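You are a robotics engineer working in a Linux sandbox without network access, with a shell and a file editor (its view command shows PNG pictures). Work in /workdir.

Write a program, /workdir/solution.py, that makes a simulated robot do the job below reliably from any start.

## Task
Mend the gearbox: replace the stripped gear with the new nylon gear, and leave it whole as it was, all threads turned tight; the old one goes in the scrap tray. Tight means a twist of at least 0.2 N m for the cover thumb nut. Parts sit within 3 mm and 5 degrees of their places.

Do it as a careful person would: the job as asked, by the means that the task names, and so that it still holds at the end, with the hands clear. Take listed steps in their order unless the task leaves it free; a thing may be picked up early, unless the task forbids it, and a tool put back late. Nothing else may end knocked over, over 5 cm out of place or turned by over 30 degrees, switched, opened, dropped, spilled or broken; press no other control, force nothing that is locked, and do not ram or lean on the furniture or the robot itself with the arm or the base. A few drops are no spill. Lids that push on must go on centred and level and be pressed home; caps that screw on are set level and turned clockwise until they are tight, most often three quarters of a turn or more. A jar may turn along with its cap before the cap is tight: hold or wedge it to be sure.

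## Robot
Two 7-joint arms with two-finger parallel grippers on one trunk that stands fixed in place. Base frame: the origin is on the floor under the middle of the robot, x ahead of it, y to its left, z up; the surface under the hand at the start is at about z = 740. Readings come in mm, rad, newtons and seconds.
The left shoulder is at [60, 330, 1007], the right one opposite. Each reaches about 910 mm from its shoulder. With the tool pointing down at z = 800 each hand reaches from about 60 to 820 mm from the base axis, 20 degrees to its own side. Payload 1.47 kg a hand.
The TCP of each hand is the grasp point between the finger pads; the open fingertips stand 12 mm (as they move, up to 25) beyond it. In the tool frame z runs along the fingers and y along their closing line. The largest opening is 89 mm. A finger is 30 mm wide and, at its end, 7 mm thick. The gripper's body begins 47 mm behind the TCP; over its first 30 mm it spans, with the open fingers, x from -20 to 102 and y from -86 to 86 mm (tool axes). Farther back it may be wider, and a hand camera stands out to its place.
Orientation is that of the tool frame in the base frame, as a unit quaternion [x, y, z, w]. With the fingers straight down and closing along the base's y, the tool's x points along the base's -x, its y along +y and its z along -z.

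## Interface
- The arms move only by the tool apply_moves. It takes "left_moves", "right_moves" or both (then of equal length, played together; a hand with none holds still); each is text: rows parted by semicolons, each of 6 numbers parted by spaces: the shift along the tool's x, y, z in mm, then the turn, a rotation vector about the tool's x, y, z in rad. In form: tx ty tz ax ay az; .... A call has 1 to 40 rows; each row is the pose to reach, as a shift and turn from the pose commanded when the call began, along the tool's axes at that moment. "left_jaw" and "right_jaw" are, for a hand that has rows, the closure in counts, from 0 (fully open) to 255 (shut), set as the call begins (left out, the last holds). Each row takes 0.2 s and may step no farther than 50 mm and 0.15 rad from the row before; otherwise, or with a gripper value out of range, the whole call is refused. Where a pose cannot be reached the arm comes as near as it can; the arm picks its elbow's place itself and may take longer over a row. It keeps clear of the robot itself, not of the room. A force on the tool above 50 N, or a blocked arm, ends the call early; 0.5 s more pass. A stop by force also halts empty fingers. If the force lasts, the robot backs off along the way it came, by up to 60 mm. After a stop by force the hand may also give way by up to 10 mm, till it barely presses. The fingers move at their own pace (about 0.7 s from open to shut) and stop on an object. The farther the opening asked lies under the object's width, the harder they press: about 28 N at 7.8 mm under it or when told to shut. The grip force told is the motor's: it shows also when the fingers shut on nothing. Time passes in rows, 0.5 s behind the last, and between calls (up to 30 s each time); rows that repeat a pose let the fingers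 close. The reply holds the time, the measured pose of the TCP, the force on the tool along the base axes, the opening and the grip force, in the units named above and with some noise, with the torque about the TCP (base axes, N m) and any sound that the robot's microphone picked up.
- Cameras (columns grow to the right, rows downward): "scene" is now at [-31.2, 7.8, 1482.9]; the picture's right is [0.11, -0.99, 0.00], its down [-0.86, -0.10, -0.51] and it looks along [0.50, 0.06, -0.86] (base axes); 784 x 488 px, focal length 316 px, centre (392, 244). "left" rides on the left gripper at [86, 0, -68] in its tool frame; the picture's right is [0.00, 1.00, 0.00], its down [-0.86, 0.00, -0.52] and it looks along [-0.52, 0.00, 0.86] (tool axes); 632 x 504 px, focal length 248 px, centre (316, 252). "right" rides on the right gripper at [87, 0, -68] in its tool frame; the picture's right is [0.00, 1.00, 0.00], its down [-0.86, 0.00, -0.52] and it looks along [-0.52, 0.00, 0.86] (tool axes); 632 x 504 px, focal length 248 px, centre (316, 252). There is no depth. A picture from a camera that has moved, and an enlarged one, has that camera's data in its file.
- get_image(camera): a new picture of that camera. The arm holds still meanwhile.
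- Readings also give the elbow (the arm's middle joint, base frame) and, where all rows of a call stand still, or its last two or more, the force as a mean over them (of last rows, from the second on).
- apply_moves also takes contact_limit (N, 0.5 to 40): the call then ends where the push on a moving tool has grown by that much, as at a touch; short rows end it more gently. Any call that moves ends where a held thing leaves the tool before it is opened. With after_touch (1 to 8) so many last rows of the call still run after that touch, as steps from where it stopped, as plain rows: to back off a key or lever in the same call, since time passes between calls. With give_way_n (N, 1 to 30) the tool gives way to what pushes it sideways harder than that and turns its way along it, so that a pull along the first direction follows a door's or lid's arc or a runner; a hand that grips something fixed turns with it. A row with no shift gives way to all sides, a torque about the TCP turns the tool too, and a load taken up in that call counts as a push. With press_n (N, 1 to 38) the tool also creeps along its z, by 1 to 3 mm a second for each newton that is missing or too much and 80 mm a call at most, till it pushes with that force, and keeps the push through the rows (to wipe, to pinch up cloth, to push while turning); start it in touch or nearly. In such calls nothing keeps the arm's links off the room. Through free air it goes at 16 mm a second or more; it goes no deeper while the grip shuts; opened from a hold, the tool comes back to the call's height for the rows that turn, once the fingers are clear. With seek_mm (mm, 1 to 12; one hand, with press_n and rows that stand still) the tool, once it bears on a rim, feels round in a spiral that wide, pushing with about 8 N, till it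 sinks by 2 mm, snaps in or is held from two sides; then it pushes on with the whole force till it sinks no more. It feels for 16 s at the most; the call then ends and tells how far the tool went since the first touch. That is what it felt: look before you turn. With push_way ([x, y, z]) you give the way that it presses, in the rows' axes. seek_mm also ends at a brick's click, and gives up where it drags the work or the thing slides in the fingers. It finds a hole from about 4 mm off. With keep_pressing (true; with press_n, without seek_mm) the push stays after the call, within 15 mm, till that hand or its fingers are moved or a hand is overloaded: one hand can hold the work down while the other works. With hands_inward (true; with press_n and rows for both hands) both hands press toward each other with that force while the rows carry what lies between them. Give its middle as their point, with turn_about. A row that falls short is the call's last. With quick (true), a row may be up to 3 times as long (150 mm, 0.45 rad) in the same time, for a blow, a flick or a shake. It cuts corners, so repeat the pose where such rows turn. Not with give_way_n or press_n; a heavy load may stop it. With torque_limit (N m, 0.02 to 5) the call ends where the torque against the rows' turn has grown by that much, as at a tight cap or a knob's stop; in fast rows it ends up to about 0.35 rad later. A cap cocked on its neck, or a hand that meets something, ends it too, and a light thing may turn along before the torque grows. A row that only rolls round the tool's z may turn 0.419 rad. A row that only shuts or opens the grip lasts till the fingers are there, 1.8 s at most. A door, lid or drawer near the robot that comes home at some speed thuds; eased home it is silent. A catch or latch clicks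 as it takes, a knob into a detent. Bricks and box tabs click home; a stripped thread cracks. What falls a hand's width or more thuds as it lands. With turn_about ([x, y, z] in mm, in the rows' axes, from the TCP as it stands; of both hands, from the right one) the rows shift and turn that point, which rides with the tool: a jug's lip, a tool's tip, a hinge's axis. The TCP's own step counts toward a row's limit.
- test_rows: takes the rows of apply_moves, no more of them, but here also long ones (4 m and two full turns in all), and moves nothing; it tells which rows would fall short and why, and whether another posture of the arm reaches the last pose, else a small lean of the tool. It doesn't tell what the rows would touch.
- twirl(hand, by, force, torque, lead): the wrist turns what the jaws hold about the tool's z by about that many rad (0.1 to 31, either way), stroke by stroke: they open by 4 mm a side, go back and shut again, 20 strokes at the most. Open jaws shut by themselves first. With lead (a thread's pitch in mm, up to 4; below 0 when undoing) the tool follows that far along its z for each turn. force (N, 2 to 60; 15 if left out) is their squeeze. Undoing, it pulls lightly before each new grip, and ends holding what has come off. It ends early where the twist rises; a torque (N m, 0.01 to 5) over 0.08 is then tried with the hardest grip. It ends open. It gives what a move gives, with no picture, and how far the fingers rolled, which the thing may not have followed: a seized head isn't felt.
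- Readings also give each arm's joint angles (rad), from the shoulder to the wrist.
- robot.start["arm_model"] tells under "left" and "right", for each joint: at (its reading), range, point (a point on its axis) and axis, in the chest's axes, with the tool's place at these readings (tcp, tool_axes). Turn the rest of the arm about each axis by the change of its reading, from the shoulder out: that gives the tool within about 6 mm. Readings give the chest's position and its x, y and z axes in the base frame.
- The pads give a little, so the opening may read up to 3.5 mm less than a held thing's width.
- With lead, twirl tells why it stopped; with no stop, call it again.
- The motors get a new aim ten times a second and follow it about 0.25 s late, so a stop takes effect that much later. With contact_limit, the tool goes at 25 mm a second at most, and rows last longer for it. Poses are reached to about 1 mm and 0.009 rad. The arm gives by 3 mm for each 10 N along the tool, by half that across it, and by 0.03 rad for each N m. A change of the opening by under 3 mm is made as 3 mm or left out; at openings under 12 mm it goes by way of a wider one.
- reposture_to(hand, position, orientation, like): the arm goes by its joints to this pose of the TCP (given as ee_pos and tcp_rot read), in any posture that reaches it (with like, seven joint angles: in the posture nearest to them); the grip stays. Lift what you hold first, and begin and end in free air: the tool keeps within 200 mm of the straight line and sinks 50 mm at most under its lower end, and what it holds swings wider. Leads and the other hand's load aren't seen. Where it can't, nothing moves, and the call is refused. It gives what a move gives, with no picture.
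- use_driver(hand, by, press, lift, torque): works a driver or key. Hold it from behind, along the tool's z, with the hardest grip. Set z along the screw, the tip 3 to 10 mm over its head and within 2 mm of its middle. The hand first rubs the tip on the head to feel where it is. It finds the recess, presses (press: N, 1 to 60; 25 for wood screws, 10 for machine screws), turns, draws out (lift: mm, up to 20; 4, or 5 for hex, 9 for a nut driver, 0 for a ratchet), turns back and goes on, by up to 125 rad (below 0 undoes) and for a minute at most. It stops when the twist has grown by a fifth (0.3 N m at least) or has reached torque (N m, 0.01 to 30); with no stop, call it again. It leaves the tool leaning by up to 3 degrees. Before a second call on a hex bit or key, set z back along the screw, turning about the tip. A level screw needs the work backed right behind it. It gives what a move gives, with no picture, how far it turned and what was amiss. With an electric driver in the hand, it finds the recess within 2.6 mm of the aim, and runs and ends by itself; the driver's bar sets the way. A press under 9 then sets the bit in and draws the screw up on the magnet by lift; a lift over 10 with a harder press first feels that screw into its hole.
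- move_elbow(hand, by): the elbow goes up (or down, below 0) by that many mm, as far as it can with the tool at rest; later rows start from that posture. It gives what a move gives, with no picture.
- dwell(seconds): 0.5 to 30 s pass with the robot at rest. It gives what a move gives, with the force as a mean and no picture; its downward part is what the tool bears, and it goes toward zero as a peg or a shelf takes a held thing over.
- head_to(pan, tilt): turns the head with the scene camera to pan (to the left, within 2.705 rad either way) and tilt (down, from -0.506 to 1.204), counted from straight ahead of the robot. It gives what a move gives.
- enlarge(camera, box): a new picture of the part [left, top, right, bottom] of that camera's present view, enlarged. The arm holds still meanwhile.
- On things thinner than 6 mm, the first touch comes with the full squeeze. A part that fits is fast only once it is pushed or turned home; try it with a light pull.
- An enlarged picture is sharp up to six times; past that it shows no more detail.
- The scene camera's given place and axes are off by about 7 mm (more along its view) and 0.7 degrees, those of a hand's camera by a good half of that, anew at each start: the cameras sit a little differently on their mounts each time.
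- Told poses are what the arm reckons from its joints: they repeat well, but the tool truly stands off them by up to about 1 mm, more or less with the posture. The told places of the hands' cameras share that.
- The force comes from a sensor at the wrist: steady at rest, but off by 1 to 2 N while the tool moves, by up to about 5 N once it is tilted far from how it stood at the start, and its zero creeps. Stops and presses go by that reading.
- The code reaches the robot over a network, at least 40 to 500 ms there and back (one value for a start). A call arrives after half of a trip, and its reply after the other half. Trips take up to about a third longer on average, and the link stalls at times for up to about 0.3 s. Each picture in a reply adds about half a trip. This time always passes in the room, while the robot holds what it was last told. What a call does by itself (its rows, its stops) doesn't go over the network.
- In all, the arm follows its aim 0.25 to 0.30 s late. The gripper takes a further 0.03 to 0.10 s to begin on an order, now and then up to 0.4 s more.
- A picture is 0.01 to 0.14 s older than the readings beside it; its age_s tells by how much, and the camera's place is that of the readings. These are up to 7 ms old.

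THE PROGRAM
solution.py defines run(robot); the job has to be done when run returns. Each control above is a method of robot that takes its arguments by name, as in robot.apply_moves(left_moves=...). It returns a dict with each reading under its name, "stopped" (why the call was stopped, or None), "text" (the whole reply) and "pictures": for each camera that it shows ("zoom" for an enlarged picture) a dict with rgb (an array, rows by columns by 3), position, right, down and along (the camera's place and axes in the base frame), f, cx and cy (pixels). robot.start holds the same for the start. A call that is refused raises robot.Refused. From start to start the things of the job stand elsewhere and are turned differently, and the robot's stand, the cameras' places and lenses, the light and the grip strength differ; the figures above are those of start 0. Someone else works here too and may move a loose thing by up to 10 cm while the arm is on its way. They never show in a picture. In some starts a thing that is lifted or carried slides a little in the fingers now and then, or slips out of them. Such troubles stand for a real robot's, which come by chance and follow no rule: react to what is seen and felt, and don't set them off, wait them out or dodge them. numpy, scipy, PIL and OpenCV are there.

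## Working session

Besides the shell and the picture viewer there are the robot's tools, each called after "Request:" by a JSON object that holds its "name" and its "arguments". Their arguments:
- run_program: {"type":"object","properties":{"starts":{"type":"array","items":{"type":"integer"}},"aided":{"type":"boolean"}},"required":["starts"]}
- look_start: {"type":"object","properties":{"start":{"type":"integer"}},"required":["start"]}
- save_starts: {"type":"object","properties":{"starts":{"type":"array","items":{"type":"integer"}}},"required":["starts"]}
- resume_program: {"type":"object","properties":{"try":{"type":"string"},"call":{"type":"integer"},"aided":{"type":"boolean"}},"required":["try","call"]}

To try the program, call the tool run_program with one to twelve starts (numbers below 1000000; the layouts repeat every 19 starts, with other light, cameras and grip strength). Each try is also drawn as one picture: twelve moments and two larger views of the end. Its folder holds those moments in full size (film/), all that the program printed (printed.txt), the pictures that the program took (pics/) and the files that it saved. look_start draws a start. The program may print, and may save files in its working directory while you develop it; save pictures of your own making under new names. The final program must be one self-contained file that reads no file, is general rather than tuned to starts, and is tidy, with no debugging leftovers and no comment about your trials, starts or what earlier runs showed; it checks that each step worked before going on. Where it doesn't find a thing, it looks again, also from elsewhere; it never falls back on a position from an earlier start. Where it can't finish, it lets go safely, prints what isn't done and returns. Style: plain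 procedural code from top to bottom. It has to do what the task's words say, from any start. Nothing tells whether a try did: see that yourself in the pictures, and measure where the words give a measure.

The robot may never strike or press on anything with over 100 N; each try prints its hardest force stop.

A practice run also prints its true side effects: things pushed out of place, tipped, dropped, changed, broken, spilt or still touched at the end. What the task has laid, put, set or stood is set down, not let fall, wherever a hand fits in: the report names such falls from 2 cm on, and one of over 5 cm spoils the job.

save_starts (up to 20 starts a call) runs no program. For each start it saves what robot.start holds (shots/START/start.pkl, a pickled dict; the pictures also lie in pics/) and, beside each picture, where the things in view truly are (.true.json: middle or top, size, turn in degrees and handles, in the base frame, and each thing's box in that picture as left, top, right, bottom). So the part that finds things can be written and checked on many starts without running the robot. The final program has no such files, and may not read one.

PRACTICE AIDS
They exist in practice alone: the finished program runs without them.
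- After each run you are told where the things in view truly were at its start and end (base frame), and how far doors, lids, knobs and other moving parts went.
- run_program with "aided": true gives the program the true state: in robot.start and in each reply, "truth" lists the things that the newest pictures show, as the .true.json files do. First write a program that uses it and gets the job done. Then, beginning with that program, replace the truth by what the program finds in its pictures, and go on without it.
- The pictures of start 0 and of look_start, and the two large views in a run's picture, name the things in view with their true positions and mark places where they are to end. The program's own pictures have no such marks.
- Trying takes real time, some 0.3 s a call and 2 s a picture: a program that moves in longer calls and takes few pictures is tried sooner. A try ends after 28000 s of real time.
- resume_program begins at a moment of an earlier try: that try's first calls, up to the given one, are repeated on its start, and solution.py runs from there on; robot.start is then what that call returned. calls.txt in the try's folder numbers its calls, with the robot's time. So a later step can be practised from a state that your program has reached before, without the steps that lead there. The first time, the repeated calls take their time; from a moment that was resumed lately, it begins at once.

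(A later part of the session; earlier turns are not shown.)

```bash
cd /workdir; sed -n 1,500p dev/main.py
```

```text
"""Mend the gearbox: nuts and cover off, stripped gear to the scrap tray, new gear in, cover and nuts on.

Lengths are in mm and angles in rad. A pose is (position, axes) in the base frame; a part's pose
is that of the middle of its underside, with z along its axis.
"""
import itertools
import re

import cv2
import numpy as np
from scipy import ndimage
from scipy.optimize import least_squares
from scipy.spatial.transform import Rotation

# ---------------------------------------------------------------- the robot

SIDE = {"left": 1, "right": -1}
SHOULDER = {"left": np.array([60.0, 330.0]), "right": np.array([60.0, -330.0])}
NEAR, REACH = 285.0, 700.0              # level distances from the shoulder that suit the tool pointing down
ELBOW_UP = [0.6, -0.1, 0.0, 2.0, 0.0, 1.2, -2.6]                # joint angles of the posture for working
TIP = 25.0                              # nearly shut fingertips beyond the TCP
DOWN = np.diag([-1.0, 1.0, -1.0])       # tool axes: fingers down, camera toward the robot
UP = np.array([0.0, 0.0, 1.0])
SHUT = 255
GAP = 14.0                              # how much wider than a part the fingers open
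LEANS = (-0.5, -0.25, 0.0, 0.3, 0.5, 0.7, 0.9)                  # of the tool; above 0 its camera rises
PARKING = {"left": (400.0, 380.0), "right": (430.0, -330.0)}    # x, and y from the board's middle

# ---------------------------------------------------------------- the bench and the kit

WALL_ROOM = 480.0                       # how far to the right of the board's middle an elbow may go
LEAFLET_X = 140.0                       # the leaflet stands at least this far behind the board's middle
TABLE_Z, BOARD_Z, TRAY_Z, CASE_Z, STUD_Z = 740.0, 749.0, 777.0, 795.0, 813.0
CLEAR_Z = 826.0                         # what passes at this height clears the whole gearbox
LOOSE_Z = 786.0                         # and at this height, any part that lies on the board
LOOK_Z, SEARCH_Z = 865.0, 945.0         # TCP heights for close looks and for wider ones
HIGH_Z = 1040.0                         # TCP height that clears the leaflet
BOARD_COLOUR = np.array([132.0, 140.0, 120.0])
STUD_Y = 58.0
PITCH = 1.0
THREAD_RISE = 6.0                       # a nut meets its thread this far above its tight place
TIGHTEN, TIGHT_ENOUGH = 0.3, 0.22       # N m
DEPTH = 6.0                             # fingertips beyond the middle of a grip
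TRIES = 8

# Outlines are hulls of circles (x, y, radius); the case's origin is the gear shaft.
CASE_OUTLINE = [(0.8, 0, 46.4), (51.7, 0, 45.6), (-11.5, 61.3, 12.2), (-11.5, -61.3, 12.2),
                (15.4, 58.4, 15.1), (15.4, -58.4, 15.1)]
COVER_OUTLINE = [(0, 0, 34.85), (0, STUD_Y, 11.7), (0, -STUD_Y, 11.7)]
BOARD_OUTLINE = [(x, y, 0) for x in (-125, 125) for y in (-300, 300)]
TRAY_OUTLINE = [(-52, -52, 3), (52, -52, 3), (52, 52, 3), (-52, 52, 3)]


def outline(circles, z, sign=0, spacing=2.0):
    """Edge points round a hull of circles, as rows of x, y, z, outward normal (2) and sign.

    The sign is 1 where the outside is brighter, -1 where it is darker, 0 where it may be either.
    """
    circles = np.array(circles, float)
    angle = np.linspace(0, 2 * np.pi, 721)
    way = np.c_[np.cos(angle), np.sin(angle)]
    outer = circles[(way @ circles[:, :2].T + circles[:, 2]).argmax(1)]
    path = outer[:, :2] + way * outer[:, 2:]
    length = np.r_[0, np.cumsum(np.linalg.norm(np.diff(path, axis=0), axis=1))]
    at = np.linspace(0, length[-1], max(24, int(length[-1] / spacing)), endpoint=False)
    x, y, angle = (np.interp(at, length, values) for values in (path[:, 0], path[:, 1], angle))
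    return np.c_[x, y, np.full(len(x), z), np.cos(angle), np.sin(angle), np.full(len(x), sign)]


def ring(radius, z, sign=0, x=0.0, y=0.0, spacing=2.0):
    return outline([(x, y, radius)], z, sign, spacing)


def rims(*circles):
    """Points on circles (radius, z) round a part's axis."""
    return np.vstack([ring(radius, z, spacing=1.0)[:, :3] for radius, z in circles])


def gear_face(z):
    return np.vstack([ring(6.3, z, 1, spacing=1.0), ring(11.95, z)])


def cover_face(z):
    return np.vstack([outline(COVER_OUTLINE, z), ring(3.7, z, y=STUD_Y), ring(3.7, z, y=-STUD_Y)])


CASE = {"top": np.vstack([outline(CASE_OUTLINE, 0, 1), ring(20.4, 0, 1, x=66.1), ring(22.5, 0, -1, x=66.1)]),
        "face": 0.0, "height": 0.0}

# top, under: the edges seen from either side; body: the coloured part; seat: the place on the case;
# grips: height, width and the face that the fingers must stay above, the grip for fitting first.
NUT = {"colour": "red", "body": rims((7.85, 0.2), (12.73, 4.2), (12.73, 13.8)), "area": 550.0,
       "top": ring(3.4, 14, 1), "under": np.vstack([ring(3.45, 0, 1), ring(7.85, 0, -1)]),
       "radius": 13.0, "height": 14.0, "grips": [(8.5, 25.3, -np.inf)]}
GEAR = {"area": 2200.0, "top": gear_face(28), "under": gear_face(0), "radius": 27.0, "height": 28.0,
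        "grips": [(25.0, 24.0, 16.0), (8.0, 53.0, -np.inf)], "seat": (0, 0, -18.0)}
PARTS = {
    "left nut": dict(NUT, seat=(0, STUD_Y, 5.0)),
    "right nut": dict(NUT, seat=(0, -STUD_Y, 5.0)),
    "stripped gear": dict(GEAR, colour="tan", body=rims((26.2, 0.2), (26.2, 15.8))),
    "new gear": dict(GEAR, colour="blue", body=rims((27.1, 0.2), (27.1, 15.8))),
    "cover": {"top": np.vstack([cover_face(4.8), ring(18, 23), ring(10.95, 23)]),
              "under": np.vstack([cover_face(0.2), ring(14.15, 0, 1), ring(15.15, 0, -1)]),
              "face": 4.8, "radius": 70.0, "height": 23.0,
              "grips": [(14.0, 40.0, 5.0), (2.5, 69.7, -np.inf)], "seat": (0, 0, 0.0)},
}
NUTS = ("right nut", "left nut")

job = {}                                # all that the program has learnt so far


class Setback(Exception):
    """A step went wrong in a way that looking again and retrying may mend."""


class Stuck(Exception):
    """The job cannot go on."""


# ---------------------------------------------------------------- geometry

def turn(vector):
    return Rotation.from_rotvec(vector).as_matrix()


def turn_vector(axes):
    return Rotation.from_matrix(axes).as_rotvec()


def yawed(angle):
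    return turn(UP * angle)


def heading(axes):
    return np.arctan2(-axes[0, 1], axes[1, 1])


def tilt(axes):
    return np.arccos(np.clip(axes[2, 2], -1, 1))


def leaning(axis):
    """The least turn that takes the vertical to this axis."""
    hinge = np.cross(UP, axis)
    if np.linalg.norm(hinge) < 1e-6:
        return np.eye(3) if axis[2] > 0 else DOWN
    return turn(hinge / np.linalg.norm(hinge) * np.arccos(np.clip(axis[2], -1, 1)))


def tool_axes(yaw, lean=0.0):
    return yawed(yaw) @ turn((0, lean, 0)) @ DOWN


def wrapped(angle, period=2 * np.pi):
    return (angle + period / 2) % period - period / 2


def placed(pose, points):
    return np.asarray(points, float) @ pose[1].T + pose[0]


def at_height(point, z):
    return np.array([point[0], point[1], z], float)


def apart(a, b):
    return np.linalg.norm(np.asarray(a)[:2] - np.asarray(b)[:2])


def outside(circles, pose, points):
    """How far each point lies outside an outline that stands at this pose."""
    circles = np.array(circles, float)
    angle = np.linspace(0, 2 * np.pi, 48, endpoint=False)
    way = np.c_[np.cos(angle), np.sin(angle)]
    local = (np.atleast_2d(points)[:, :2] - pose[0][:2]) @ yawed(heading(pose[1]))[:2, :2]
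    return (local @ way.T - (way @ circles[:, :2].T + circles[:, 2]).max(1)).max(1)


def seat_of(name):
    return placed(job["case"], PARTS[name]["seat"]), job["case"][1]


def bench_z(points):
    return np.where(outside(BOARD_OUTLINE, job["board"], points) < -15, BOARD_Z, TABLE_Z)


def ground_z(points):
    return np.where(outside(CASE_OUTLINE, job["case"], points) < 0, CASE_Z, bench_z(points))


def part_points(name):
    """Points that span a part, in its own frame."""
    return np.vstack([PARTS[name][key][:, :3] for key in ("top", "under", "body") if key in PARTS[name]])


def hand_points(width):
    """Points on the fingers at this opening, and points on the gripper and wrist, in the tool frame."""
    fingers = [(x, side * (width / 2 + y), z) for x in (-15, 0, 15) for side in (-1, 1)
               for y, z in ((0, TIP), (8, TIP), (0, 5), (16, 5), (30, -12))]
    gripper = [(x, y, -47) for x in (-20, 40, 102) for y in (-86, -43, 0, 43, 86)]
    wrist = [(x, y, z) for x, y in ((60, 0), (-60, 0), (0, 60), (0, -60)) for z in (-150, -280)]
    return np.array(fingers, float), np.array(gripper + wrist, float)


def footprint(name):
    return COVER_OUTLINE if name == "cover" else [(0, 0, PARTS[name]["radius"])]


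def ground_under(name, margin, spacing):
    """A grid of points on a part's footprint and a margin round it."""
    x, y = np.mgrid[-80:81:spacing, -80:81:spacing]
    points = np.c_[x.ravel(), y.ravel(), np.zeros(x.size)]
    return points[outside(footprint(name), (np.zeros(3), np.eye(3)), points) < margin]


# ---------------------------------------------------------------- moving the arms

def tool_pose(hand):
    reading = job["reading"]
    return (np.array(reading[hand + "_ee_pos"], float),
            Rotation.from_quat(reading[hand + "_tcp_rot"]).as_matrix())


def opening(hand):
    return job["reading"][hand + "_width"]


def jaw_for(width):
    return int(np.clip(round((89.0 - width) / 0.35), 0, SHUT))


def take_reading(hand, reply):
    """Keep a reply after which the hand's commanded pose is known only from its measured one."""
    job["reading"] = reply
    job["aim"][hand] = tool_pose(hand)
    job["doubt"][hand] = np.ones(2)
    return reply


def follow_aim(hand, reply, goal, distance):
    """Rows count from the commanded pose, which is never told: filter it out of the readings."""
    job["reading"] = reply
    position, axes = tool_pose(hand)
    doubt = job["doubt"][hand] + [job["doubt"][hand][1] * (distance / 100) ** 2 + 0.03, 0.02]
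    gain = doubt / (doubt + 1)
    job["doubt"][hand] = gain
    job["aim"][hand] = (goal[0] + gain[0] * (position - goal[0]),
                        goal[1] @ turn(gain[1] * turn_vector(goal[1].T @ axes)))


def rows_text(hand, rows):
    return {hand + "_moves": "; ".join(" ".join("%.4f" % value for value in row) for row in rows)}


def send_rows(hand, rows, jaw=None, **options):
    if jaw is not None:
        options[hand + "_jaw"] = jaw
    return job["robot"].apply_moves(**rows_text(hand, rows), **options)


def check_held(hand):
    name = job["held"]
    if name and hand == job["hand"] and opening(hand) < job["held width"] - 6:
        job["held"] = None
        position, axes = tool_pose(hand)
        job["lies"][name] = (at_height(position, ground_z(position)[0]), yawed(heading(axes @ job["hold"][1])))
        raise Setback("the %s slipped out of the fingers" % name)


def bearing(hand, position):
    x, y = position[:2] - SHOULDER[hand]
    return np.arctan2(y, x)


def easy_heading(hand, position):
    """The heading nearest to straight ahead that keeps the wrist off its limit."""
    side = SIDE[hand]
    return side * max(0.0, side * bearing(hand, position) + 0.3)


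def wrist_swing(hand, position, axes):
    """The turn about the vertical to this pose, the way round that the wrist allows."""
    start, start_axes = job["aim"][hand]
    side = SIDE[hand]
    swing = wrapped(heading(axes) - heading(start_axes))
    if abs(swing) < 0.2 and apart(start, position) < 60:
        return swing
    joint = job["reading"][hand + "_joint angles"][6] + np.pi
    wrist = joint + wrapped(side * (heading(start_axes) - bearing(hand, start)) - joint)
    wrist += side * (swing - bearing(hand, position) + bearing(hand, start))
    if wrist > 2 * np.pi - 0.4:
        return swing - side * 2 * np.pi
    return swing + side * 2 * np.pi if wrist < -0.6 else swing


def board_middle(hand):
    """The y of the board's middle; till that is known, one that leaves this hand little room."""
    return job["board"][0][1] if "board" in job else -100.0 * SIDE[hand]


def elbow_room(hand):
    limit = WALL_ROOM - board_middle(hand) if hand == "right" else 600.0
    return limit - SIDE[hand] * job["reading"][hand + "_elbow"][1]


def tuck_elbow(hand):
    """Raise an elbow that has swung out toward the end of its room."""
    x, y = job["reading"][hand + "_elbow"][:2] - SHOULDER[hand]
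    way = bearing(hand, job["aim"][hand][0])
    if elbow_room(hand) < 150 and SIDE[hand] * (y * np.cos(way) - x * np.sin(way)) > 30:
        follow_aim(hand, job["robot"].move_elbow(hand=hand, by=150), job["aim"][hand], 0.0)


def move(hand, position, axes, step=40.0, jaw=None, feel=None, far=False):
    """Go straight to a pose. With feel (N), stop at a touch; tell whether there was one.

    A far move goes in legs so short that the elbow stays within its room.
    """
    options = {"contact_limit": feel} if feel else {}
    strays = 0
    while strays < 5:
        if far:
            tuck_elbow(hand)
        start, start_axes = job["aim"][hand]
        shift = position - start
        swing = wrist_swing(hand, position, axes)
        lean = turn_vector(start_axes.T @ yawed(-swing) @ axes)
        angle = abs(swing) + np.linalg.norm(lean)
        count = int(max(np.linalg.norm(shift) / step, angle / 0.135)) + 1
        sent = min(count, 40, int(count * 2.8 / max(angle, 0.1)))
        if far:
            sent = min(sent, max(1, int(elbow_room(hand) / 25)))
        path = [(start + shift * t, yawed(swing * t) @ start_axes @ turn(lean * t))
                for t in np.arange(1, sent + 1) / count]
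        rows = [np.r_[(p - start) @ start_axes, turn_vector(start_axes.T @ a)] for p, a in path]
        reply = send_rows(hand, rows, jaw, **options)
        follow_aim(hand, reply, path[-1], np.linalg.norm(path[-1][0] - start))
        reached, reached_axes = tool_pose(hand)
        astray = (np.linalg.norm(reached - path[-1][0]) > 2.5
                  or np.linalg.norm(turn_vector(reached_axes.T @ path[-1][1])) > 0.03)
        if reply["stopped"] or astray:
            take_reading(hand, reply)
            strays += 1
        check_held(hand)
        if reply["stopped"] and feel:
            return True
        if reply["stopped"]:
            raise Setback("the %s arm was %s" % (hand, reply["stopped"]))
        if sent == count and not astray:
            return False
    raise Setback("the %s arm cannot reach %s" % (hand, np.round(position)))


def in_reach(hand, position, axes):
    start, start_axes = job["aim"][hand]
    row = np.r_[(position - start) @ start_axes, turn_vector(start_axes.T @ axes)]
    return "fall short" not in job["robot"].test_rows(**rows_text(hand, [row]))["text"]


def set_jaw(hand, jaw):
    reply = send_rows(hand, np.zeros((4, 6)), jaw)
    follow_aim(hand, reply, job["aim"][hand], 0.0)


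def press(hand, force, **options):
    take_reading(hand, send_rows(hand, np.zeros((5, 6)), press_n=force, **options))
    check_held(hand)


def leans(hold):
    """Whether the tool must lean to stand a part upright that it holds in this way."""
    return tilt(DOWN @ hold[1]) > 0.1


def clear_height(hand):
    """The lowest TCP height at which the hand and its load pass over everything on the board."""
    depth = -(np.vstack(hand_points(0)) @ job["aim"][hand][1][2]).min()
    if job["held"] and hand == job["hand"]:
        depth = max(depth, 100 if leans(job["hold"]) else job["hold"][0][2])
    return CLEAR_Z + depth


def rise(hand, z=None, step=20.0):
    position, axes = job["aim"][hand]
    z = z or clear_height(hand)
    if position[2] < z - 2:
        move(hand, at_height(position, z), axes, step)


def travel(hand, position, axes, jaw=None):
    """Go to a pose by a way that passes over the things on the board."""
    step = 25.0 if job["held"] else 40.0
    rise(hand)
    level = max(position[2], clear_height(hand))
    start = job["aim"][hand][0]
    if start[2] > level + 60 and apart(start, position) > 60:
        move(hand, at_height(position, level + 60), axes, step, jaw, far=True)
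    move(hand, at_height(position, level), axes, step, jaw, far=True)
    tuck_elbow(hand)
    if position[2] < level - 0.5:
        move(hand, position, axes, 15.0)


def park(hand):
    """Out of the way: high up beside the gearbox, with the elbow in."""
    position = np.array([PARKING[hand][0], board_middle(hand) + PARKING[hand][1], HIGH_Z])
    if np.linalg.norm(job["aim"][hand][0] - position) > 10:
        travel(hand, position, tool_axes(easy_heading(hand, position)))


def mend_posture(hand):
    """Leaning the tool can leave the wrist bent backward, which shortens the reach: bend it forward again."""
    position = np.array([360.0, board_middle(hand) + 60 * SIDE[hand], SEARCH_Z])
    axes = tool_axes(easy_heading(hand, position))
    if job["reading"][hand + "_joint angles"][5] < 0:
        travel(hand, position, axes)
    if job["reading"][hand + "_joint angles"][5] < 0:
        take_reading(hand, job["robot"].reposture_to(hand=hand, position=position.tolist(), like=ELBOW_UP,
                                                     orientation=Rotation.from_matrix(axes).as_quat().tolist()))
        check_held(hand)


def stretch(hand, *points):
    """How far a hand must reach for these points; being cramped or crossing over counts like reaching far."""
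    middle = job["board"][0][1] if "board" in job else points[0][1]
    distances = [apart(SHOULDER[hand], point) for point in points]
    cramp = min(950 - min(distances), REACH - 25) + 4 * max(NEAR - min(distances), 0)
    crossing = max(SIDE[hand] * (middle - point[1]) for point in points)
    return max(max(distances), cramp, 480 + 1.4 * crossing)


def use_hand(hand):
    job["hand"] = hand
    park("left" if hand == "right" else "right")
    return hand


def hand_for(*points):
    """Get ready to work at these points with the hand that reaches them best."""
    hand = job["hand"]
    if stretch(hand, *points) > min(REACH - 20, min(stretch(other, *points) for other in SIDE) + 30):
        hand = min(SIDE, key=lambda other: stretch(other, *points))
    return use_hand(hand)


# ---------------------------------------------------------------- pictures

def view_of(picture, mount=np.zeros(6)):
    """A picture with its camera's pose, corrected by the mount's error (shift and turn)."""
    told = np.array([picture["right"], picture["down"], picture["along"]], float).T
    eye = np.array(picture["position"], float)
    return {"rgb": picture["rgb"], "f": picture["f"], "centre": np.array([picture["cx"], picture["cy"]]),
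            "eye": eye + told @ mount[:3], "axes": told @ turn(mount[3:])}


def project(view, points):
    local = (np.asarray(points, float) - view["eye"]) @ view["axes"]
    return local[..., :2] / np.maximum(local[..., 2:], 1.0) * view["f"] + view["centre"]


def pixel_size(view, points):
    return (np.asarray(points, float) - view["eye"]) @ view["axes"][:, 2] / view["f"]


def cast(view, pixels, z):
    """Where the rays of these pixels meet the level z."""
    flat = (np.asarray(pixels, float) - view["centre"]) / view["f"]
    rays = np.concatenate([flat, np.ones_like(flat[..., :1])], -1) @ view["axes"].T
    return view["eye"] + rays * (z - view["eye"][2]) / np.minimum(rays[..., 2:], -1e-3)


def sample(image, pixels):
    pixels = (pixels - 0.5).astype(np.float32)
    return cv2.remap(image, pixels[..., 0], pixels[..., 1], cv2.INTER_LINEAR, borderMode=cv2.BORDER_REPLICATE)


def in_picture(view, pixels, margin=2):
    return np.all((pixels > margin) & (pixels < np.array(view["rgb"].shape[1::-1]) - margin), axis=-1)


def balanced(picture, camera):
    return dict(picture, rgb=(picture["rgb"] * job["gains"][camera]).astype(np.float32))


def wide_view(camera):
    picture = job["robot"].get_image(camera=camera)["pictures"][camera]
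    return view_of(balanced(picture, camera), job["mount"][camera])


def close_picture(hand, centre, radius):
    """An enlarged hand-camera picture of a level disc, taken once the arm has settled."""
    job["reading"] = job["robot"].dwell(seconds=0.5)
    position, axes = tool_pose(hand)
    lens = job["lens"][hand]
    whole = view_of(dict(lens, position=position + axes @ lens["position"],
                         **{key: axes @ lens[key] for key in ("right", "down", "along")}), job["mount"][hand])
    pixels = project(whole, ring(radius, 0, spacing=20.0)[:, :3] + centre)
    size = np.array(lens["rgb"].shape[1::-1])
    low = np.clip(pixels.min(0), 0, size - 40)
    high = np.clip(pixels.max(0), low + 40, size)
```

```bash
cd /workdir; sed -n 500,1000p dev/main.py
```

```text
    high = np.clip(pixels.max(0), low + 40, size)
    box = [int(value) for value in (*low, *high)]
    return balanced(job["robot"].enlarge(camera=hand, box=box)["pictures"]["zoom"], hand)


def close_view(hand, centre, radius):
    return view_of(close_picture(hand, centre, radius), job["mount"][hand])


def look_from(hand, target, yaw=0.0, beyond=0.0, z=LOOK_Z, jaw=None):
    """Bring the tool over a target, or so far beyond it that the camera looks straight down."""
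    mend_posture(hand)
    axes = tool_axes(yaw)
    out = (target - beyond * axes[:, 0])[:2] - SHOULDER[hand]
    place = SHOULDER[hand] + out / np.linalg.norm(out) * np.clip(np.linalg.norm(out), NEAR - 15, REACH)
    if z < HIGH_Z:
        place[0] = min(place[0], job["board"][0][0] + LEAFLET_X - 40)
    travel(hand, at_height(place, max(z, clear_height(hand))), axes, jaw)


# ---------------------------------------------------------------- finding things in pictures

def colour_mask(view, colour):
    red, green, blue = np.moveaxis(cv2.GaussianBlur(view["rgb"].astype(np.float32), (0, 0), 0.7), -1, 0)
    if colour == "red":
        return red - np.maximum(green, blue) > 0.48 * (red + 10)
    if colour == "blue":
        return (blue - red > 0.33 * (blue + 14)) & (blue > 1.1 * green)
    tan = (red - blue > 0.22 * (red + 14)) & (green > 0.82 * red) & (green < 0.99 * red) & (red > 60)
    return ndimage.binary_opening(tan)


def blobs(view, colour, z):
    """Patches of a colour, each with its hull (pixels), its place at level z and its cross-section."""
    mask = colour_mask(view, colour).astype(np.uint8)
    found = []
    for contour in cv2.findContours(mask, cv2.RETR_EXTERNAL, cv2.CHAIN_APPROX_NONE)[0]:
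        if len(contour) < 10:
            continue
        corners = contour.reshape(-1, 1, 2) + np.array([(0.5, 0), (0, 0.5), (1, 0.5), (0.5, 1)])
        hull = cv2.convexHull(corners.reshape(-1, 2).astype(np.float32))[:, 0]
        moments = cv2.moments(hull)
        place = cast(view, np.array([moments["m10"], moments["m01"]]) / moments["m00"], z)
        depth = pixel_size(view, place) * view["f"]
        area = moments["m00"] * pixel_size(view, place) ** 2 * depth / np.linalg.norm(place - view["eye"])
        found.append({"hull": hull, "place": place, "area": area, "whole": in_picture(view, hull).all()})
    return found


def part_blobs(view, shape, near, least=0.45):
    """Patches that have a part's colour and size, the nearest to a point first."""
    found = [blob for blob in blobs(view, shape["colour"], near[2])
             if least < blob["area"] / shape["area"] < 2.2]
    return sorted(found, key=lambda blob: apart(blob["place"], near))


def edge_field(view, grid, cell, signed):
    """The way and the strength of the picture's edges on a plane grid, as complex numbers.

    Unsigned, the angles are doubled, so that it does not matter which side is the brighter one.
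    """
    pixels = project(view, grid)
    blur = np.clip(0.6 * cell / abs(pixel_size(view, grid.mean((0, 1)))), 0.5, 6)
    image = sample(cv2.GaussianBlur(view["rgb"].astype(np.float32), (0, 0), blur), pixels)
    slope = np.gradient(image, axis=0) + 1j * np.gradient(image, axis=1)
    slope *= in_picture(view, pixels)[..., None]
    field, full = (slope.sum(-1), 12.0) if signed else ((slope ** 2).sum(-1), 25.0)
    return field / (np.abs(field) + full)


def match_outline(shape, views, pose, span, degrees, cell=1.5):
    """Shift a pose in its plane and turn it so that a shape's outline fits best; give it and its score."""
    edges = shape["top"][np.abs(shape["top"][:, 2] - shape["face"]) < 1]
    signed = edges[:, 5].any()
    margin = int(np.linalg.norm(edges[:, :2], axis=1).max() / cell) + 2
    half = margin + int(span / cell)
    x, y = np.mgrid[-half:half + 1, -half:half + 1] * cell
    grid = placed(pose, np.dstack([x, y, np.full(x.shape, shape["face"])]))
    field = np.mean([edge_field(view, grid, cell, signed) for view in views], axis=0)
    if shape is not CASE:
        field *= grid[..., 2] > ground_z(grid.reshape(-1, 3)).reshape(x.shape) - 4
    field = np.dstack([field.real, field.imag]).astype(np.float32)
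    best = (None, -np.inf)
    for angle in np.radians(degrees):
        points = (edges[:, 0] + 1j * edges[:, 1]) * np.exp(1j * angle) / cell
        normals = (edges[:, 3] + 1j * edges[:, 4]) * np.exp(1j * angle)
        normals = normals * edges[:, 5] if signed else normals ** 2
        pattern = np.zeros((2 * margin + 1, 2 * margin + 1, 2), np.float32)
        cells = np.round([points.real, points.imag]).astype(int) + margin
        np.add.at(pattern, tuple(cells), np.c_[normals.real, normals.imag])
        scores = cv2.matchTemplate(field, pattern, cv2.TM_CCORR) / len(edges)
        if scores.max() > best[1]:
            shift = (np.array(np.unravel_index(scores.argmax(), scores.shape)) - (half - margin)) * cell
            best = ((placed(pose, (*shift, 0)), pose[1] @ yawed(angle)), scores.max())
    return best


def find_edges(view, edges, pose, span):
    """Seek each model edge across its line in the picture: points, pixels, normals, mm per pixel."""
    points = placed(pose, edges[:, :3])
    pixels = project(view, points)
    outward = project(view, points + 0.2 * edges[:, 3:5] @ pose[1][:, :2].T) - pixels
    along = project(view, points + 0.2 * np.c_[-edges[:, 4], edges[:, 3]] @ pose[1][:, :2].T) - pixels
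    along /= np.linalg.norm(along, axis=1, keepdims=True) + 1e-9
    normal = np.c_[along[:, 1], -along[:, 0]]
    normal *= np.sign((normal * outward).sum(1))[:, None]
    size = pixel_size(view, points)
    steps = np.arange(-span - 0.6, span + 0.61, 0.1)
    line = pixels[:, None] + normal[:, None] * (steps / size[:, None])[..., None]
    image = view["rgb"].astype(np.float32)
    profile = sum(sample(image, line + (along * side / size[:, None])[:, None]) for side in (-0.5, 0, 0.5)) / 3
    slope = ndimage.gaussian_filter1d(profile, 2.0, axis=1, order=1) * 10
    strength = np.where(edges[:, 5:] == 0, np.linalg.norm(slope, axis=2), edges[:, 5:] * slope.sum(2) / 1.73)
    peaks = (strength >= np.roll(strength, 1, 1)) & (strength >= np.roll(strength, -1, 1)) & (np.abs(steps) <= span)
    best = (np.sqrt(np.maximum(strength, 0)) * peaks * np.exp(-0.5 * (steps / span) ** 2)).argmax(1)
    rows = np.arange(len(edges))
    good = peaks[rows, best] & (strength[rows, best] > 12) & in_picture(view, pixels)
    return edges[good, :3], line[rows, best][good], normal[good], size[good]


def facing_edges(shape, view, pose):
    return shape["top" if (view["eye"] - pose[0]) @ pose[1][:, 2] > 0 else "under"]


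def fit(shape, views, pose, spread, frame=np.eye(3)):
    """Fit a shape's edges and coloured silhouette to pictures; give the pose and the share that agrees.

    spread tells how far the pose may be off: shifts along the frame's axes and turns about them.
    """
    spread = np.array(spread, float)
    pivot = UP * shape["height"] / 2
    angle = np.linspace(0, 2 * np.pi, 48, endpoint=False)
    ways = np.c_[np.cos(angle), np.sin(angle)]
    silhouettes = []
    for view in views if "body" in shape else []:
        found = part_blobs(view, shape, placed(pose, shape["body"].mean(0)), least=0.25)
        if not found:
            return pose, 0.0
        silhouettes.append((view, (found[0]["hull"] @ ways.T).max(0)))

    def pose_at(values):
        change = np.zeros(6)
        change[spread > 0] = values * spread[spread > 0]
        axes = turn(frame @ change[3:]) @ pose[1]
        return placed(pose, pivot) + frame @ change[:3] - axes @ pivot, axes

    def misses(values, seen, lit):
        trial = pose_at(values)
        parts = []
        for view, extent in silhouettes:
            # The colour fades in the shade, so the patch may end anywhere beyond the body's upper half.
            reach = project(view, placed(trial, shape["body"])) @ ways.T
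            parts.append((np.clip(extent, reach[lit].max(0), reach.max(0)) - extent) * pixel_size(view, trial[0]))
        parts += [((project(view, placed(trial, points)) - pixels) * normal).sum(1) * size
                  for view, (points, pixels, normal, size) in seen]
        return np.concatenate(parts)

    values = np.zeros((spread > 0).sum())
    rounds = [(span, span / 4) for span in (8, 8, 6, 4, 4, 2.5, 1.5, 0.8)]
    if silhouettes or spread[0] <= 5:
        rounds = [(0, 2.0), (0, 0.5)] * bool(silhouettes) + rounds[-3:]
    for span, scale in rounds:
        now = pose_at(values)
        edges = [facing_edges(shape, view, now) for view in views]
        seen = [(view, find_edges(view, sought, now, span)) for view, sought in zip(views, edges) if span]
        heights = placed(now, shape.get("body", shape["top"])[:, :3])[:, 2]
        lit = heights > (heights.min() + heights.max()) / 2
        values = least_squares(lambda v: np.r_[misses(v, seen, lit), 0.3 * v], values,
                               loss="cauchy", f_scale=scale, max_nfev=30).x
    total = sum(map(len, edges)) + len(silhouettes) * len(ways)
    return pose_at(values), (np.abs(misses(values, seen, lit)) < 0.4).sum() / total


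# ---------------------------------------------------------------- finding the gearbox and the tray

def overviews():
    """Ever more pictures of the bench: from the head, then from each hand in several places."""
    for hand in SIDE:
        park(hand)
    yield wide_view("scene")
    middle = job["board"][0] if "board" in job else np.array([490.0, 0.0, 0.0])
    for x, y, z in ((-40, 0, 980), (-40, -200, 930), (-40, 200, 930), (40, -130, 900), (40, 130, 900),
                    (-130, 0, 900)):
        target = middle + [x, y, 0]
        hand = hand_for(target)
        look_from(hand, target, easy_heading(hand, target), z=z if "board" in job else HIGH_Z, jaw=0)
        yield wide_view(hand)


def nut_pairs(view):
    """Where two red patches lie as the thumb nuts do: the likeliest first, as (middle, heading)."""
    level = STUD_Z - 4
    places = [blob["place"] for blob in part_blobs(view, NUT, at_height(view["eye"], level), least=0.3)]
    pairs = [(a, b) for a in places for b in places
             if a[1] < b[1] and abs(apart(a, b) - 2 * STUD_Y) < 12 and 250 < a[0] < 750 and abs(a[1]) < 400]
    pairs.sort(key=lambda pair: abs(apart(*pair) - 2 * STUD_Y) + 0.05 * pair[0][0])
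    return [(at_height((a + b) / 2, CASE_Z), np.arctan2(a[0] - b[0], b[1] - a[1])) for a, b in pairs]


def stud_tip(view, near):
    """The pixel of the bright stud tip inside the nut next to a point, or None."""
    found = [blob for blob in part_blobs(view, NUT, near) if blob["whole"] and apart(blob["place"], near) < 22]
    if not found:
        return None
    inside = np.zeros(view["rgb"].shape[:2], np.uint8)
    cv2.fillConvexPoly(inside, found[0]["hull"].astype(np.int32), 1)
    size = pixel_size(view, near)
    inside = ndimage.distance_transform_edt(inside) * size > 3
    green = cv2.GaussianBlur(view["rgb"][..., 1].astype(np.float32), (0, 0), 0.6)
    patches, count = ndimage.label(inside & ~colour_mask(view, "red"))
    if not count:
        return None
    hole = patches == 1 + np.argmax(ndimage.sum(green, patches, range(1, count + 1)))
    hole = ndimage.binary_dilation(hole, iterations=2)
    dark, bright = np.percentile(green[hole], (10, 90))
    weight = np.clip(2 * (green - dark) / (bright - dark + 1) - 0.5, 0, 1) * hole
    if not 4 < weight.sum() * size ** 2 < 30:
        return None
    return np.array(ndimage.center_of_mass(weight))[::-1] + 0.5


def calibrate(hand):
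    """Find the error of a hand camera's mount by sighting the two stud tips from several sides."""
    studs = np.array([(0, -STUD_Y, STUD_Z - CASE_Z), (0, STUD_Y, STUD_Z - CASE_Z)])
    centre, yaw = job["case"][0], heading(job["case"][1])
    sights = []
    for swing, beyond, z in ((0, 0, 885), (np.pi, 0, 880), (np.pi, 60, 920), (np.pi / 2, 0, 920), (0, 65, 880)):
        look_from(hand, centre, SIDE[hand] * swing, beyond, z, jaw=40)
        picture = close_picture(hand, at_height(centre, STUD_Z), 88)
        for stud in studs:
            pixel = stud_tip(view_of(picture, job["mount"][hand]), placed(job["case"], stud))
            if pixel is not None:
                sights.append((picture, stud, pixel))
    if len(sights) < 7:
        raise Setback("the stud tips were not seen well enough")

    def misses(values):
        case = (centre + np.r_[values[6:8], 0], yawed(yaw + values[8]))
        views = [view_of(picture, values[:6]) for picture, _, _ in sights]
        return np.concatenate([(project(view, placed(case, stud)) - pixel) * pixel_size(view, case[0])
                               for view, (_, stud, pixel) in zip(views, sights)])

    values = np.zeros(9)
    for scale in (5.0, 0.3):
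        values = least_squares(lambda v: np.r_[misses(v), v[:3] / 40, v[3:6] / 0.05], values, loss="cauchy",
                               f_scale=scale, x_scale=[1, 1, 1, .01, .01, .01, 1, 1, .01]).x
    if np.percentile(np.abs(misses(values)), 85) > 1.2:
        raise Setback("the views of the %s camera disagree" % hand)
    job["mount"][hand] = values[:6]
    job["case"] = (centre + np.r_[values[6:8], 0], yawed(yaw + values[8]))


def balance_colours(hand):
    """Take out a hand camera's colour cast, with the board beside the gearbox as the reference."""
    view = wide_view(hand)
    points = [(x, side * y, 0) for x in range(-60, 41, 10) for y in range(100, 161, 10) for side in (-1, 1)]
    colours = sample(view["rgb"], project(view, placed(job["board"], points))[None])[0]
    job["gains"][hand] = np.clip(job["gains"][hand] * BOARD_COLOUR / np.median(colours, axis=0), 0.6, 1.6)


def locate_case(hand):
    """Measure the case's pose from straight above; give the picture that it was measured in."""
    for attempt in range(4):
        centre = job["case"][0]
        look_from(hand, centre, beyond=76, z=880, jaw=None if job["held"] else 60)
        view = close_view(hand, placed(job["case"], (22, 0, 0)), 90)
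        pose, _ = match_outline(CASE, [view], job["case"], 20, range(-12, 13, 3))
        pose, share = fit(CASE, [view], pose, (5, 5, 0, 0, 0, 0.1))
        if share > (0.35 if job["held"] else 0.5):
            job["case"] = pose
            return view
        look_from(hand, centre, z=930 + 30 * attempt)
        job["case"], _ = match_outline(CASE, [wide_view(hand)], job["case"], 130, range(0, 360, 4))
    raise Stuck("the gearbox is not to be found")


def find_gearbox():
    for view in itertools.chain([view_of(job["robot"].start["pictures"]["scene"])], overviews()):
        for centre, yaw in nut_pairs(view)[:2]:
            try:
                hand = hand_for(centre)
                look_from(hand, centre, z=HIGH_Z, jaw=40)
                above = close_view(hand, centre, 170)
                for centre, yaw in nut_pairs(above)[:1]:
                    job["case"], score = match_outline(CASE, [above], (centre, yawed(yaw)), 15, (0, 180))
                    if score < 0.25:
                        raise Setback("that is not the gearbox")
                    job["board"] = (at_height(centre, BOARD_Z), np.eye(3))
                    for hand in sorted(SIDE, key=lambda other: other != hand):
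                        calibrate(use_hand(hand))
                        balance_colours(hand)
                    return
            except Setback as trouble:
                print("Looking again:", trouble)
    raise Stuck("the gearbox is not to be found")


def tray_in(view):
    """The pose of the red scrap tray in a picture, or None."""
    for blob in blobs(view, "red", TRAY_Z):
        centre, size, degrees = cv2.minAreaRect(cast(view, blob["hull"], TRAY_Z)[:, :2].astype(np.float32))
        if blob["whole"] and 90 < min(size) and max(size) < 150 and apart(centre, job["board"][0]) < 400:
            return at_height(centre, BOARD_Z), yawed(np.radians(degrees))
    return None


def find_tray():
    for view in overviews():
        job["tray"] = tray_in(view)
        if job["tray"]:
            return view
    raise Stuck("the scrap tray is not to be found")


# ---------------------------------------------------------------- finding loose parts

def is_other_nut(name, place):
    return name in NUTS and any(apart(place, job["lies"].get(other, seat_of(other))[0]) < 20
                                for other in NUTS if other != name)


def candidates(name, view):
    """Rough poses of what may be this part in a picture, the nearest to where it last lay first."""
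    shape = PARTS[name]
    near = job["lies"].get(name, job["board"])[0]
    if name == "cover":
        pose, score = match_outline(shape, [view], (at_height(near, BOARD_Z), np.eye(3)), 220, range(0, 180, 4))
        poses = [pose] if score > 0.25 else []
    else:
        poses = [(at_height(blob["place"], z), np.eye(3)) for z in (CASE_Z, BOARD_Z)
                 for blob in part_blobs(view, shape, at_height(near, z + 12))
                 if abs(ground_z(blob["place"])[0] - z) < 20]
    return [(place, axes) for place, axes in sorted(poses, key=lambda pose: apart(pose[0], near))
            if outside(BOARD_OUTLINE, job["board"], place)[0] < 120
            and place[0] < job["board"][0][0] + LEAFLET_X + 10 and not is_other_nut(name, place)]


def can_rest(name, pose):
    """Whether a part in this pose is neither sunk into the board or the bench nor up in the air."""
    points = placed(pose, part_points(name))
    return (bench_z(points) - points[:, 2]).max() < 2.5 + 4 * np.sin(tilt(pose[1])) and points[:, 2].min() < CLEAR_Z


def rolled(pose, count):
    """Poses of the cover with its plate rolled about its long middle line, in so many equal steps."""
    turns = [pose[1] @ turn((0, 2 * np.pi * step / count, 0)) for step in range(count)]
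    return [(placed(pose, UP * 2.5) - axes @ UP * 2.5, axes) for axes in turns]


def search_cover(hand, near):
    """The rough pose of the cover near a point, however it leans: planes of every slope are tried."""
    shape = PARTS["cover"]
    centre = at_height(near, LOOSE_Z)
    views = []
    for swing in (0.0, 1.5, 3.0):
        look_from(hand, centre, easy_heading(hand, centre) + SIDE[hand] * swing, z=SEARCH_Z, jaw=0)
        views.append(close_view(hand, centre, 150))
    slopes = [turn(yawed(way)[:, 0] * slope) for slope in np.radians((0, 20, 40, 60, 80))
              for way in np.linspace(0, 2 * np.pi, 1 + int(18 * np.sin(slope)), endpoint=False)]
    matches = [match_outline(shape, views, (centre + axes[:, 2] * level, axes), 75, range(0, 180, 9), 2.5)
               for axes in slopes for level in range(-63, 64, 9)]
    fits = [fit(shape, views, start, (10, 10, 10, 0.3, 0.3, 0.2), start[1])
            for pose, _ in sorted(matches, key=lambda match: -match[1])[:5] for start in rolled(pose, 12)]
    return max(fits, key=lambda result: result[1] * can_rest("cover", result[0]))[0]


def best_pose(name, views, guess, places):
    """The pose of a loose part that fits these views best, and the share of it that agrees.

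    places tells, for a coloured part, a point on each view's ray toward it.
    """
    shape = PARTS[name]
    if name == "cover":
        starts = rolled(match_outline(shape, views, guess, 25, range(-20, 21, 2))[0], 2) + [guess]
        level, free = (5, 5, 3, 0, 0, 0.1), (10, 10, 10, 0.3, 0.3, 0.2)
    else:
        rays = [(place - view["eye"]) / np.linalg.norm(place - view["eye"]) for place, view in zip(places, views)]
        across = [np.eye(3) - np.outer(ray, ray) for ray in rays]
        centre = np.linalg.solve(sum(across), sum(a @ view["eye"] for a, view in zip(across, views)))
        turns = [np.eye(3), DOWN] + [turn(yawed(way * np.pi / 3)[:, 0] * slope)
                                     for slope in (0.8, 1.6, 2.4) for way in range(6)]
        starts = [(centre - axes @ shape["body"].mean(0), axes) for axes in turns]
        level, free = (10, 10, 10, 0, 0, 0), (10, 10, 10, 1, 1, 0)
    best = (None, 0.0)
    for count, (start, spread) in enumerate([(start, level) for start in starts[:2]] + [(s, free) for s in starts]):
        pose, share = fit(shape, views, start, spread, start[1])
        share -= 0.05 * (spread == free)
        if share > best[1] and can_rest(name, pose):
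            best = (pose, share)
        if count and best[1] > 0.8:
            break
    return best


def measure(hand, name, guess):
    """The exact pose of a loose part near a guess, from two or three sides, or None if it is not there."""
    shape = PARTS[name]
    centre = placed(guess, (0, 0, shape["height"] / 2))
    views, places = [], []
    for swing in (1.2, 0.0, 2.8):
        look_from(hand, centre, easy_heading(hand, centre) + SIDE[hand] * swing, beyond=15,
                  z=max(LOOK_Z, centre[2] + 90), jaw=jaw_for(66))
        views.append(close_view(hand, centre, max(shape["radius"] + 25, 60)))
        if name != "cover":
            found = [blob["place"] for blob in part_blobs(views[-1], shape, centre, least=0.3) if blob["whole"]]
            if not found:
                return None
            centre = found[0]
            places.append(centre)
        if len(views) > 1:
            pose, share = best_pose(name, views, guess, places)
            if share < 0.3 or share > 0.7 and tilt(pose[1]) < 0.5:
                break
    return pose if share > 0.45 and not is_other_nut(name, pose[0]) else None


def guesses(name):
    """Rough poses at which to look for a loose part, from an ever wider search."""
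    if name in job["lies"]:
        last = job["lies"][name][0]
        yield job["lies"][name]
        hand = hand_for(last)
        look_from(hand, last, easy_heading(hand, last), z=SEARCH_Z, jaw=0)
        yield from candidates(name, wide_view(hand))[:2]
        if name == "cover":
            squares = [placed(job["board"], (x, y, 0)) for x in (-105, 30) for y in (-200, -65, 65, 200)]
            for place in [last] + sorted(squares, key=lambda square: apart(square, last))[:6]:
                yield search_cover(hand_for(place), place)
    for view in overviews():
        yield from candidates(name, view)[:2]


def find_part(name, *errands):
    """Find and measure a loose part; give the hand that suits both it and the errands' places."""
    for guess in guesses(name):
        hand = hand_for(guess[0], *errands)
        if stretch(hand, guess[0]) > REACH:
            hand = hand_for(guess[0])
        pose = measure(hand, name, guess)
        if pose:
            job["lies"][name] = pose
            return hand
    raise Stuck("the %s is not to be found" % name)


def on_seat(name):
    """Whether a part, as last measured, is on its shaft or studs."""
    seat = seat_of(name)
    pose = job["lies"].get(name, seat)
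    return apart(pose[0], seat[0]) < 4 and abs(pose[0][2] - seat[0][2]) < 13 and tilt(pose[1]) < 0.1


# ---------------------------------------------------------------- planning grips

def room_around(points, name):
    """The least distance from these points to the wall, the leaflet or anything on the bench but this part."""
    things = [(CASE_OUTLINE, job["case"], CASE_Z), (TRAY_OUTLINE, job["tray"], BOARD_Z + 4)]
    things += [([(0, y, 6)], job["case"], STUD_Z) for y in (-STUD_Y, 0, STUD_Y)]
    things += [([TRAY_OUTLINE[side - 1], TRAY_OUTLINE[side]], job["tray"], TRAY_Z) for side in range(4)]
    if points[:, 2].min() < BOARD_Z - 1:
        things.append((BOARD_OUTLINE, job["board"], BOARD_Z))
    for other in PARTS.keys() - {name}:
        pose = job["lies"].get(other, seat_of(other))
        things.append((footprint(other), pose, placed(pose, part_points(other))[:, 2].max()))
    x, y, z = (points - at_height(job["board"][0], 0)).T
    return np.min([np.maximum(outside(circles, pose, points), z - top) for circles, pose, top in things]
                  + [y + WALL_ROOM, np.maximum(LEAFLET_X - x, z - HIGH_Z + TIP)])


def standard_hold(name):
    return UP * (PARTS[name]["grips"][0][0] - DEPTH + TIP), DOWN


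def tool_for(hold, foot, yaw):
    """The tool pose that stands a part, held in this way, upright with this underside and heading."""
    axes = yawed(yaw) @ hold[1].T
    return foot - axes @ hold[0], axes


def hold_of(name, pose, tool):
    """The pose in the tool frame that a part has once the fingers close on it.

    A toppled part can be righted only as far as the hand can lean over the board. It is then
    reckoned with as if it were upright and stood on its lowest point.
    """
    position, axes = tool
    part_axes = pose[1] if name == "cover" else leaning(pose[1][:, 2]) @ yawed(heading(axes))
    hold = ((pose[0] - position) @ axes * (1, 0, 1), axes.T @ part_axes)
    if not leans(hold):
        return hold
    upright = 0.0 if name == "stripped gear" else np.arctan2(hold[1][0, 2], -hold[1][2, 2])
    for lean in np.linspace(min(upright, max(LEANS)), 0, 40):
        axes = tool_axes(0, lean)
        part, fingers, gripper = (points @ axes.T for points in (placed(hold, part_points(name)), *hand_points(0)))
        lowest = min(part[:, 2].min(), fingers[:, 2].min())
        if gripper[:, 2].min() > lowest + 12:
            break
    part_axes = axes @ hold[1]
    return at_height(part.mean(0), lowest) @ axes, axes.T @ leaning(part_axes[:, 2]).T @ part_axes
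```

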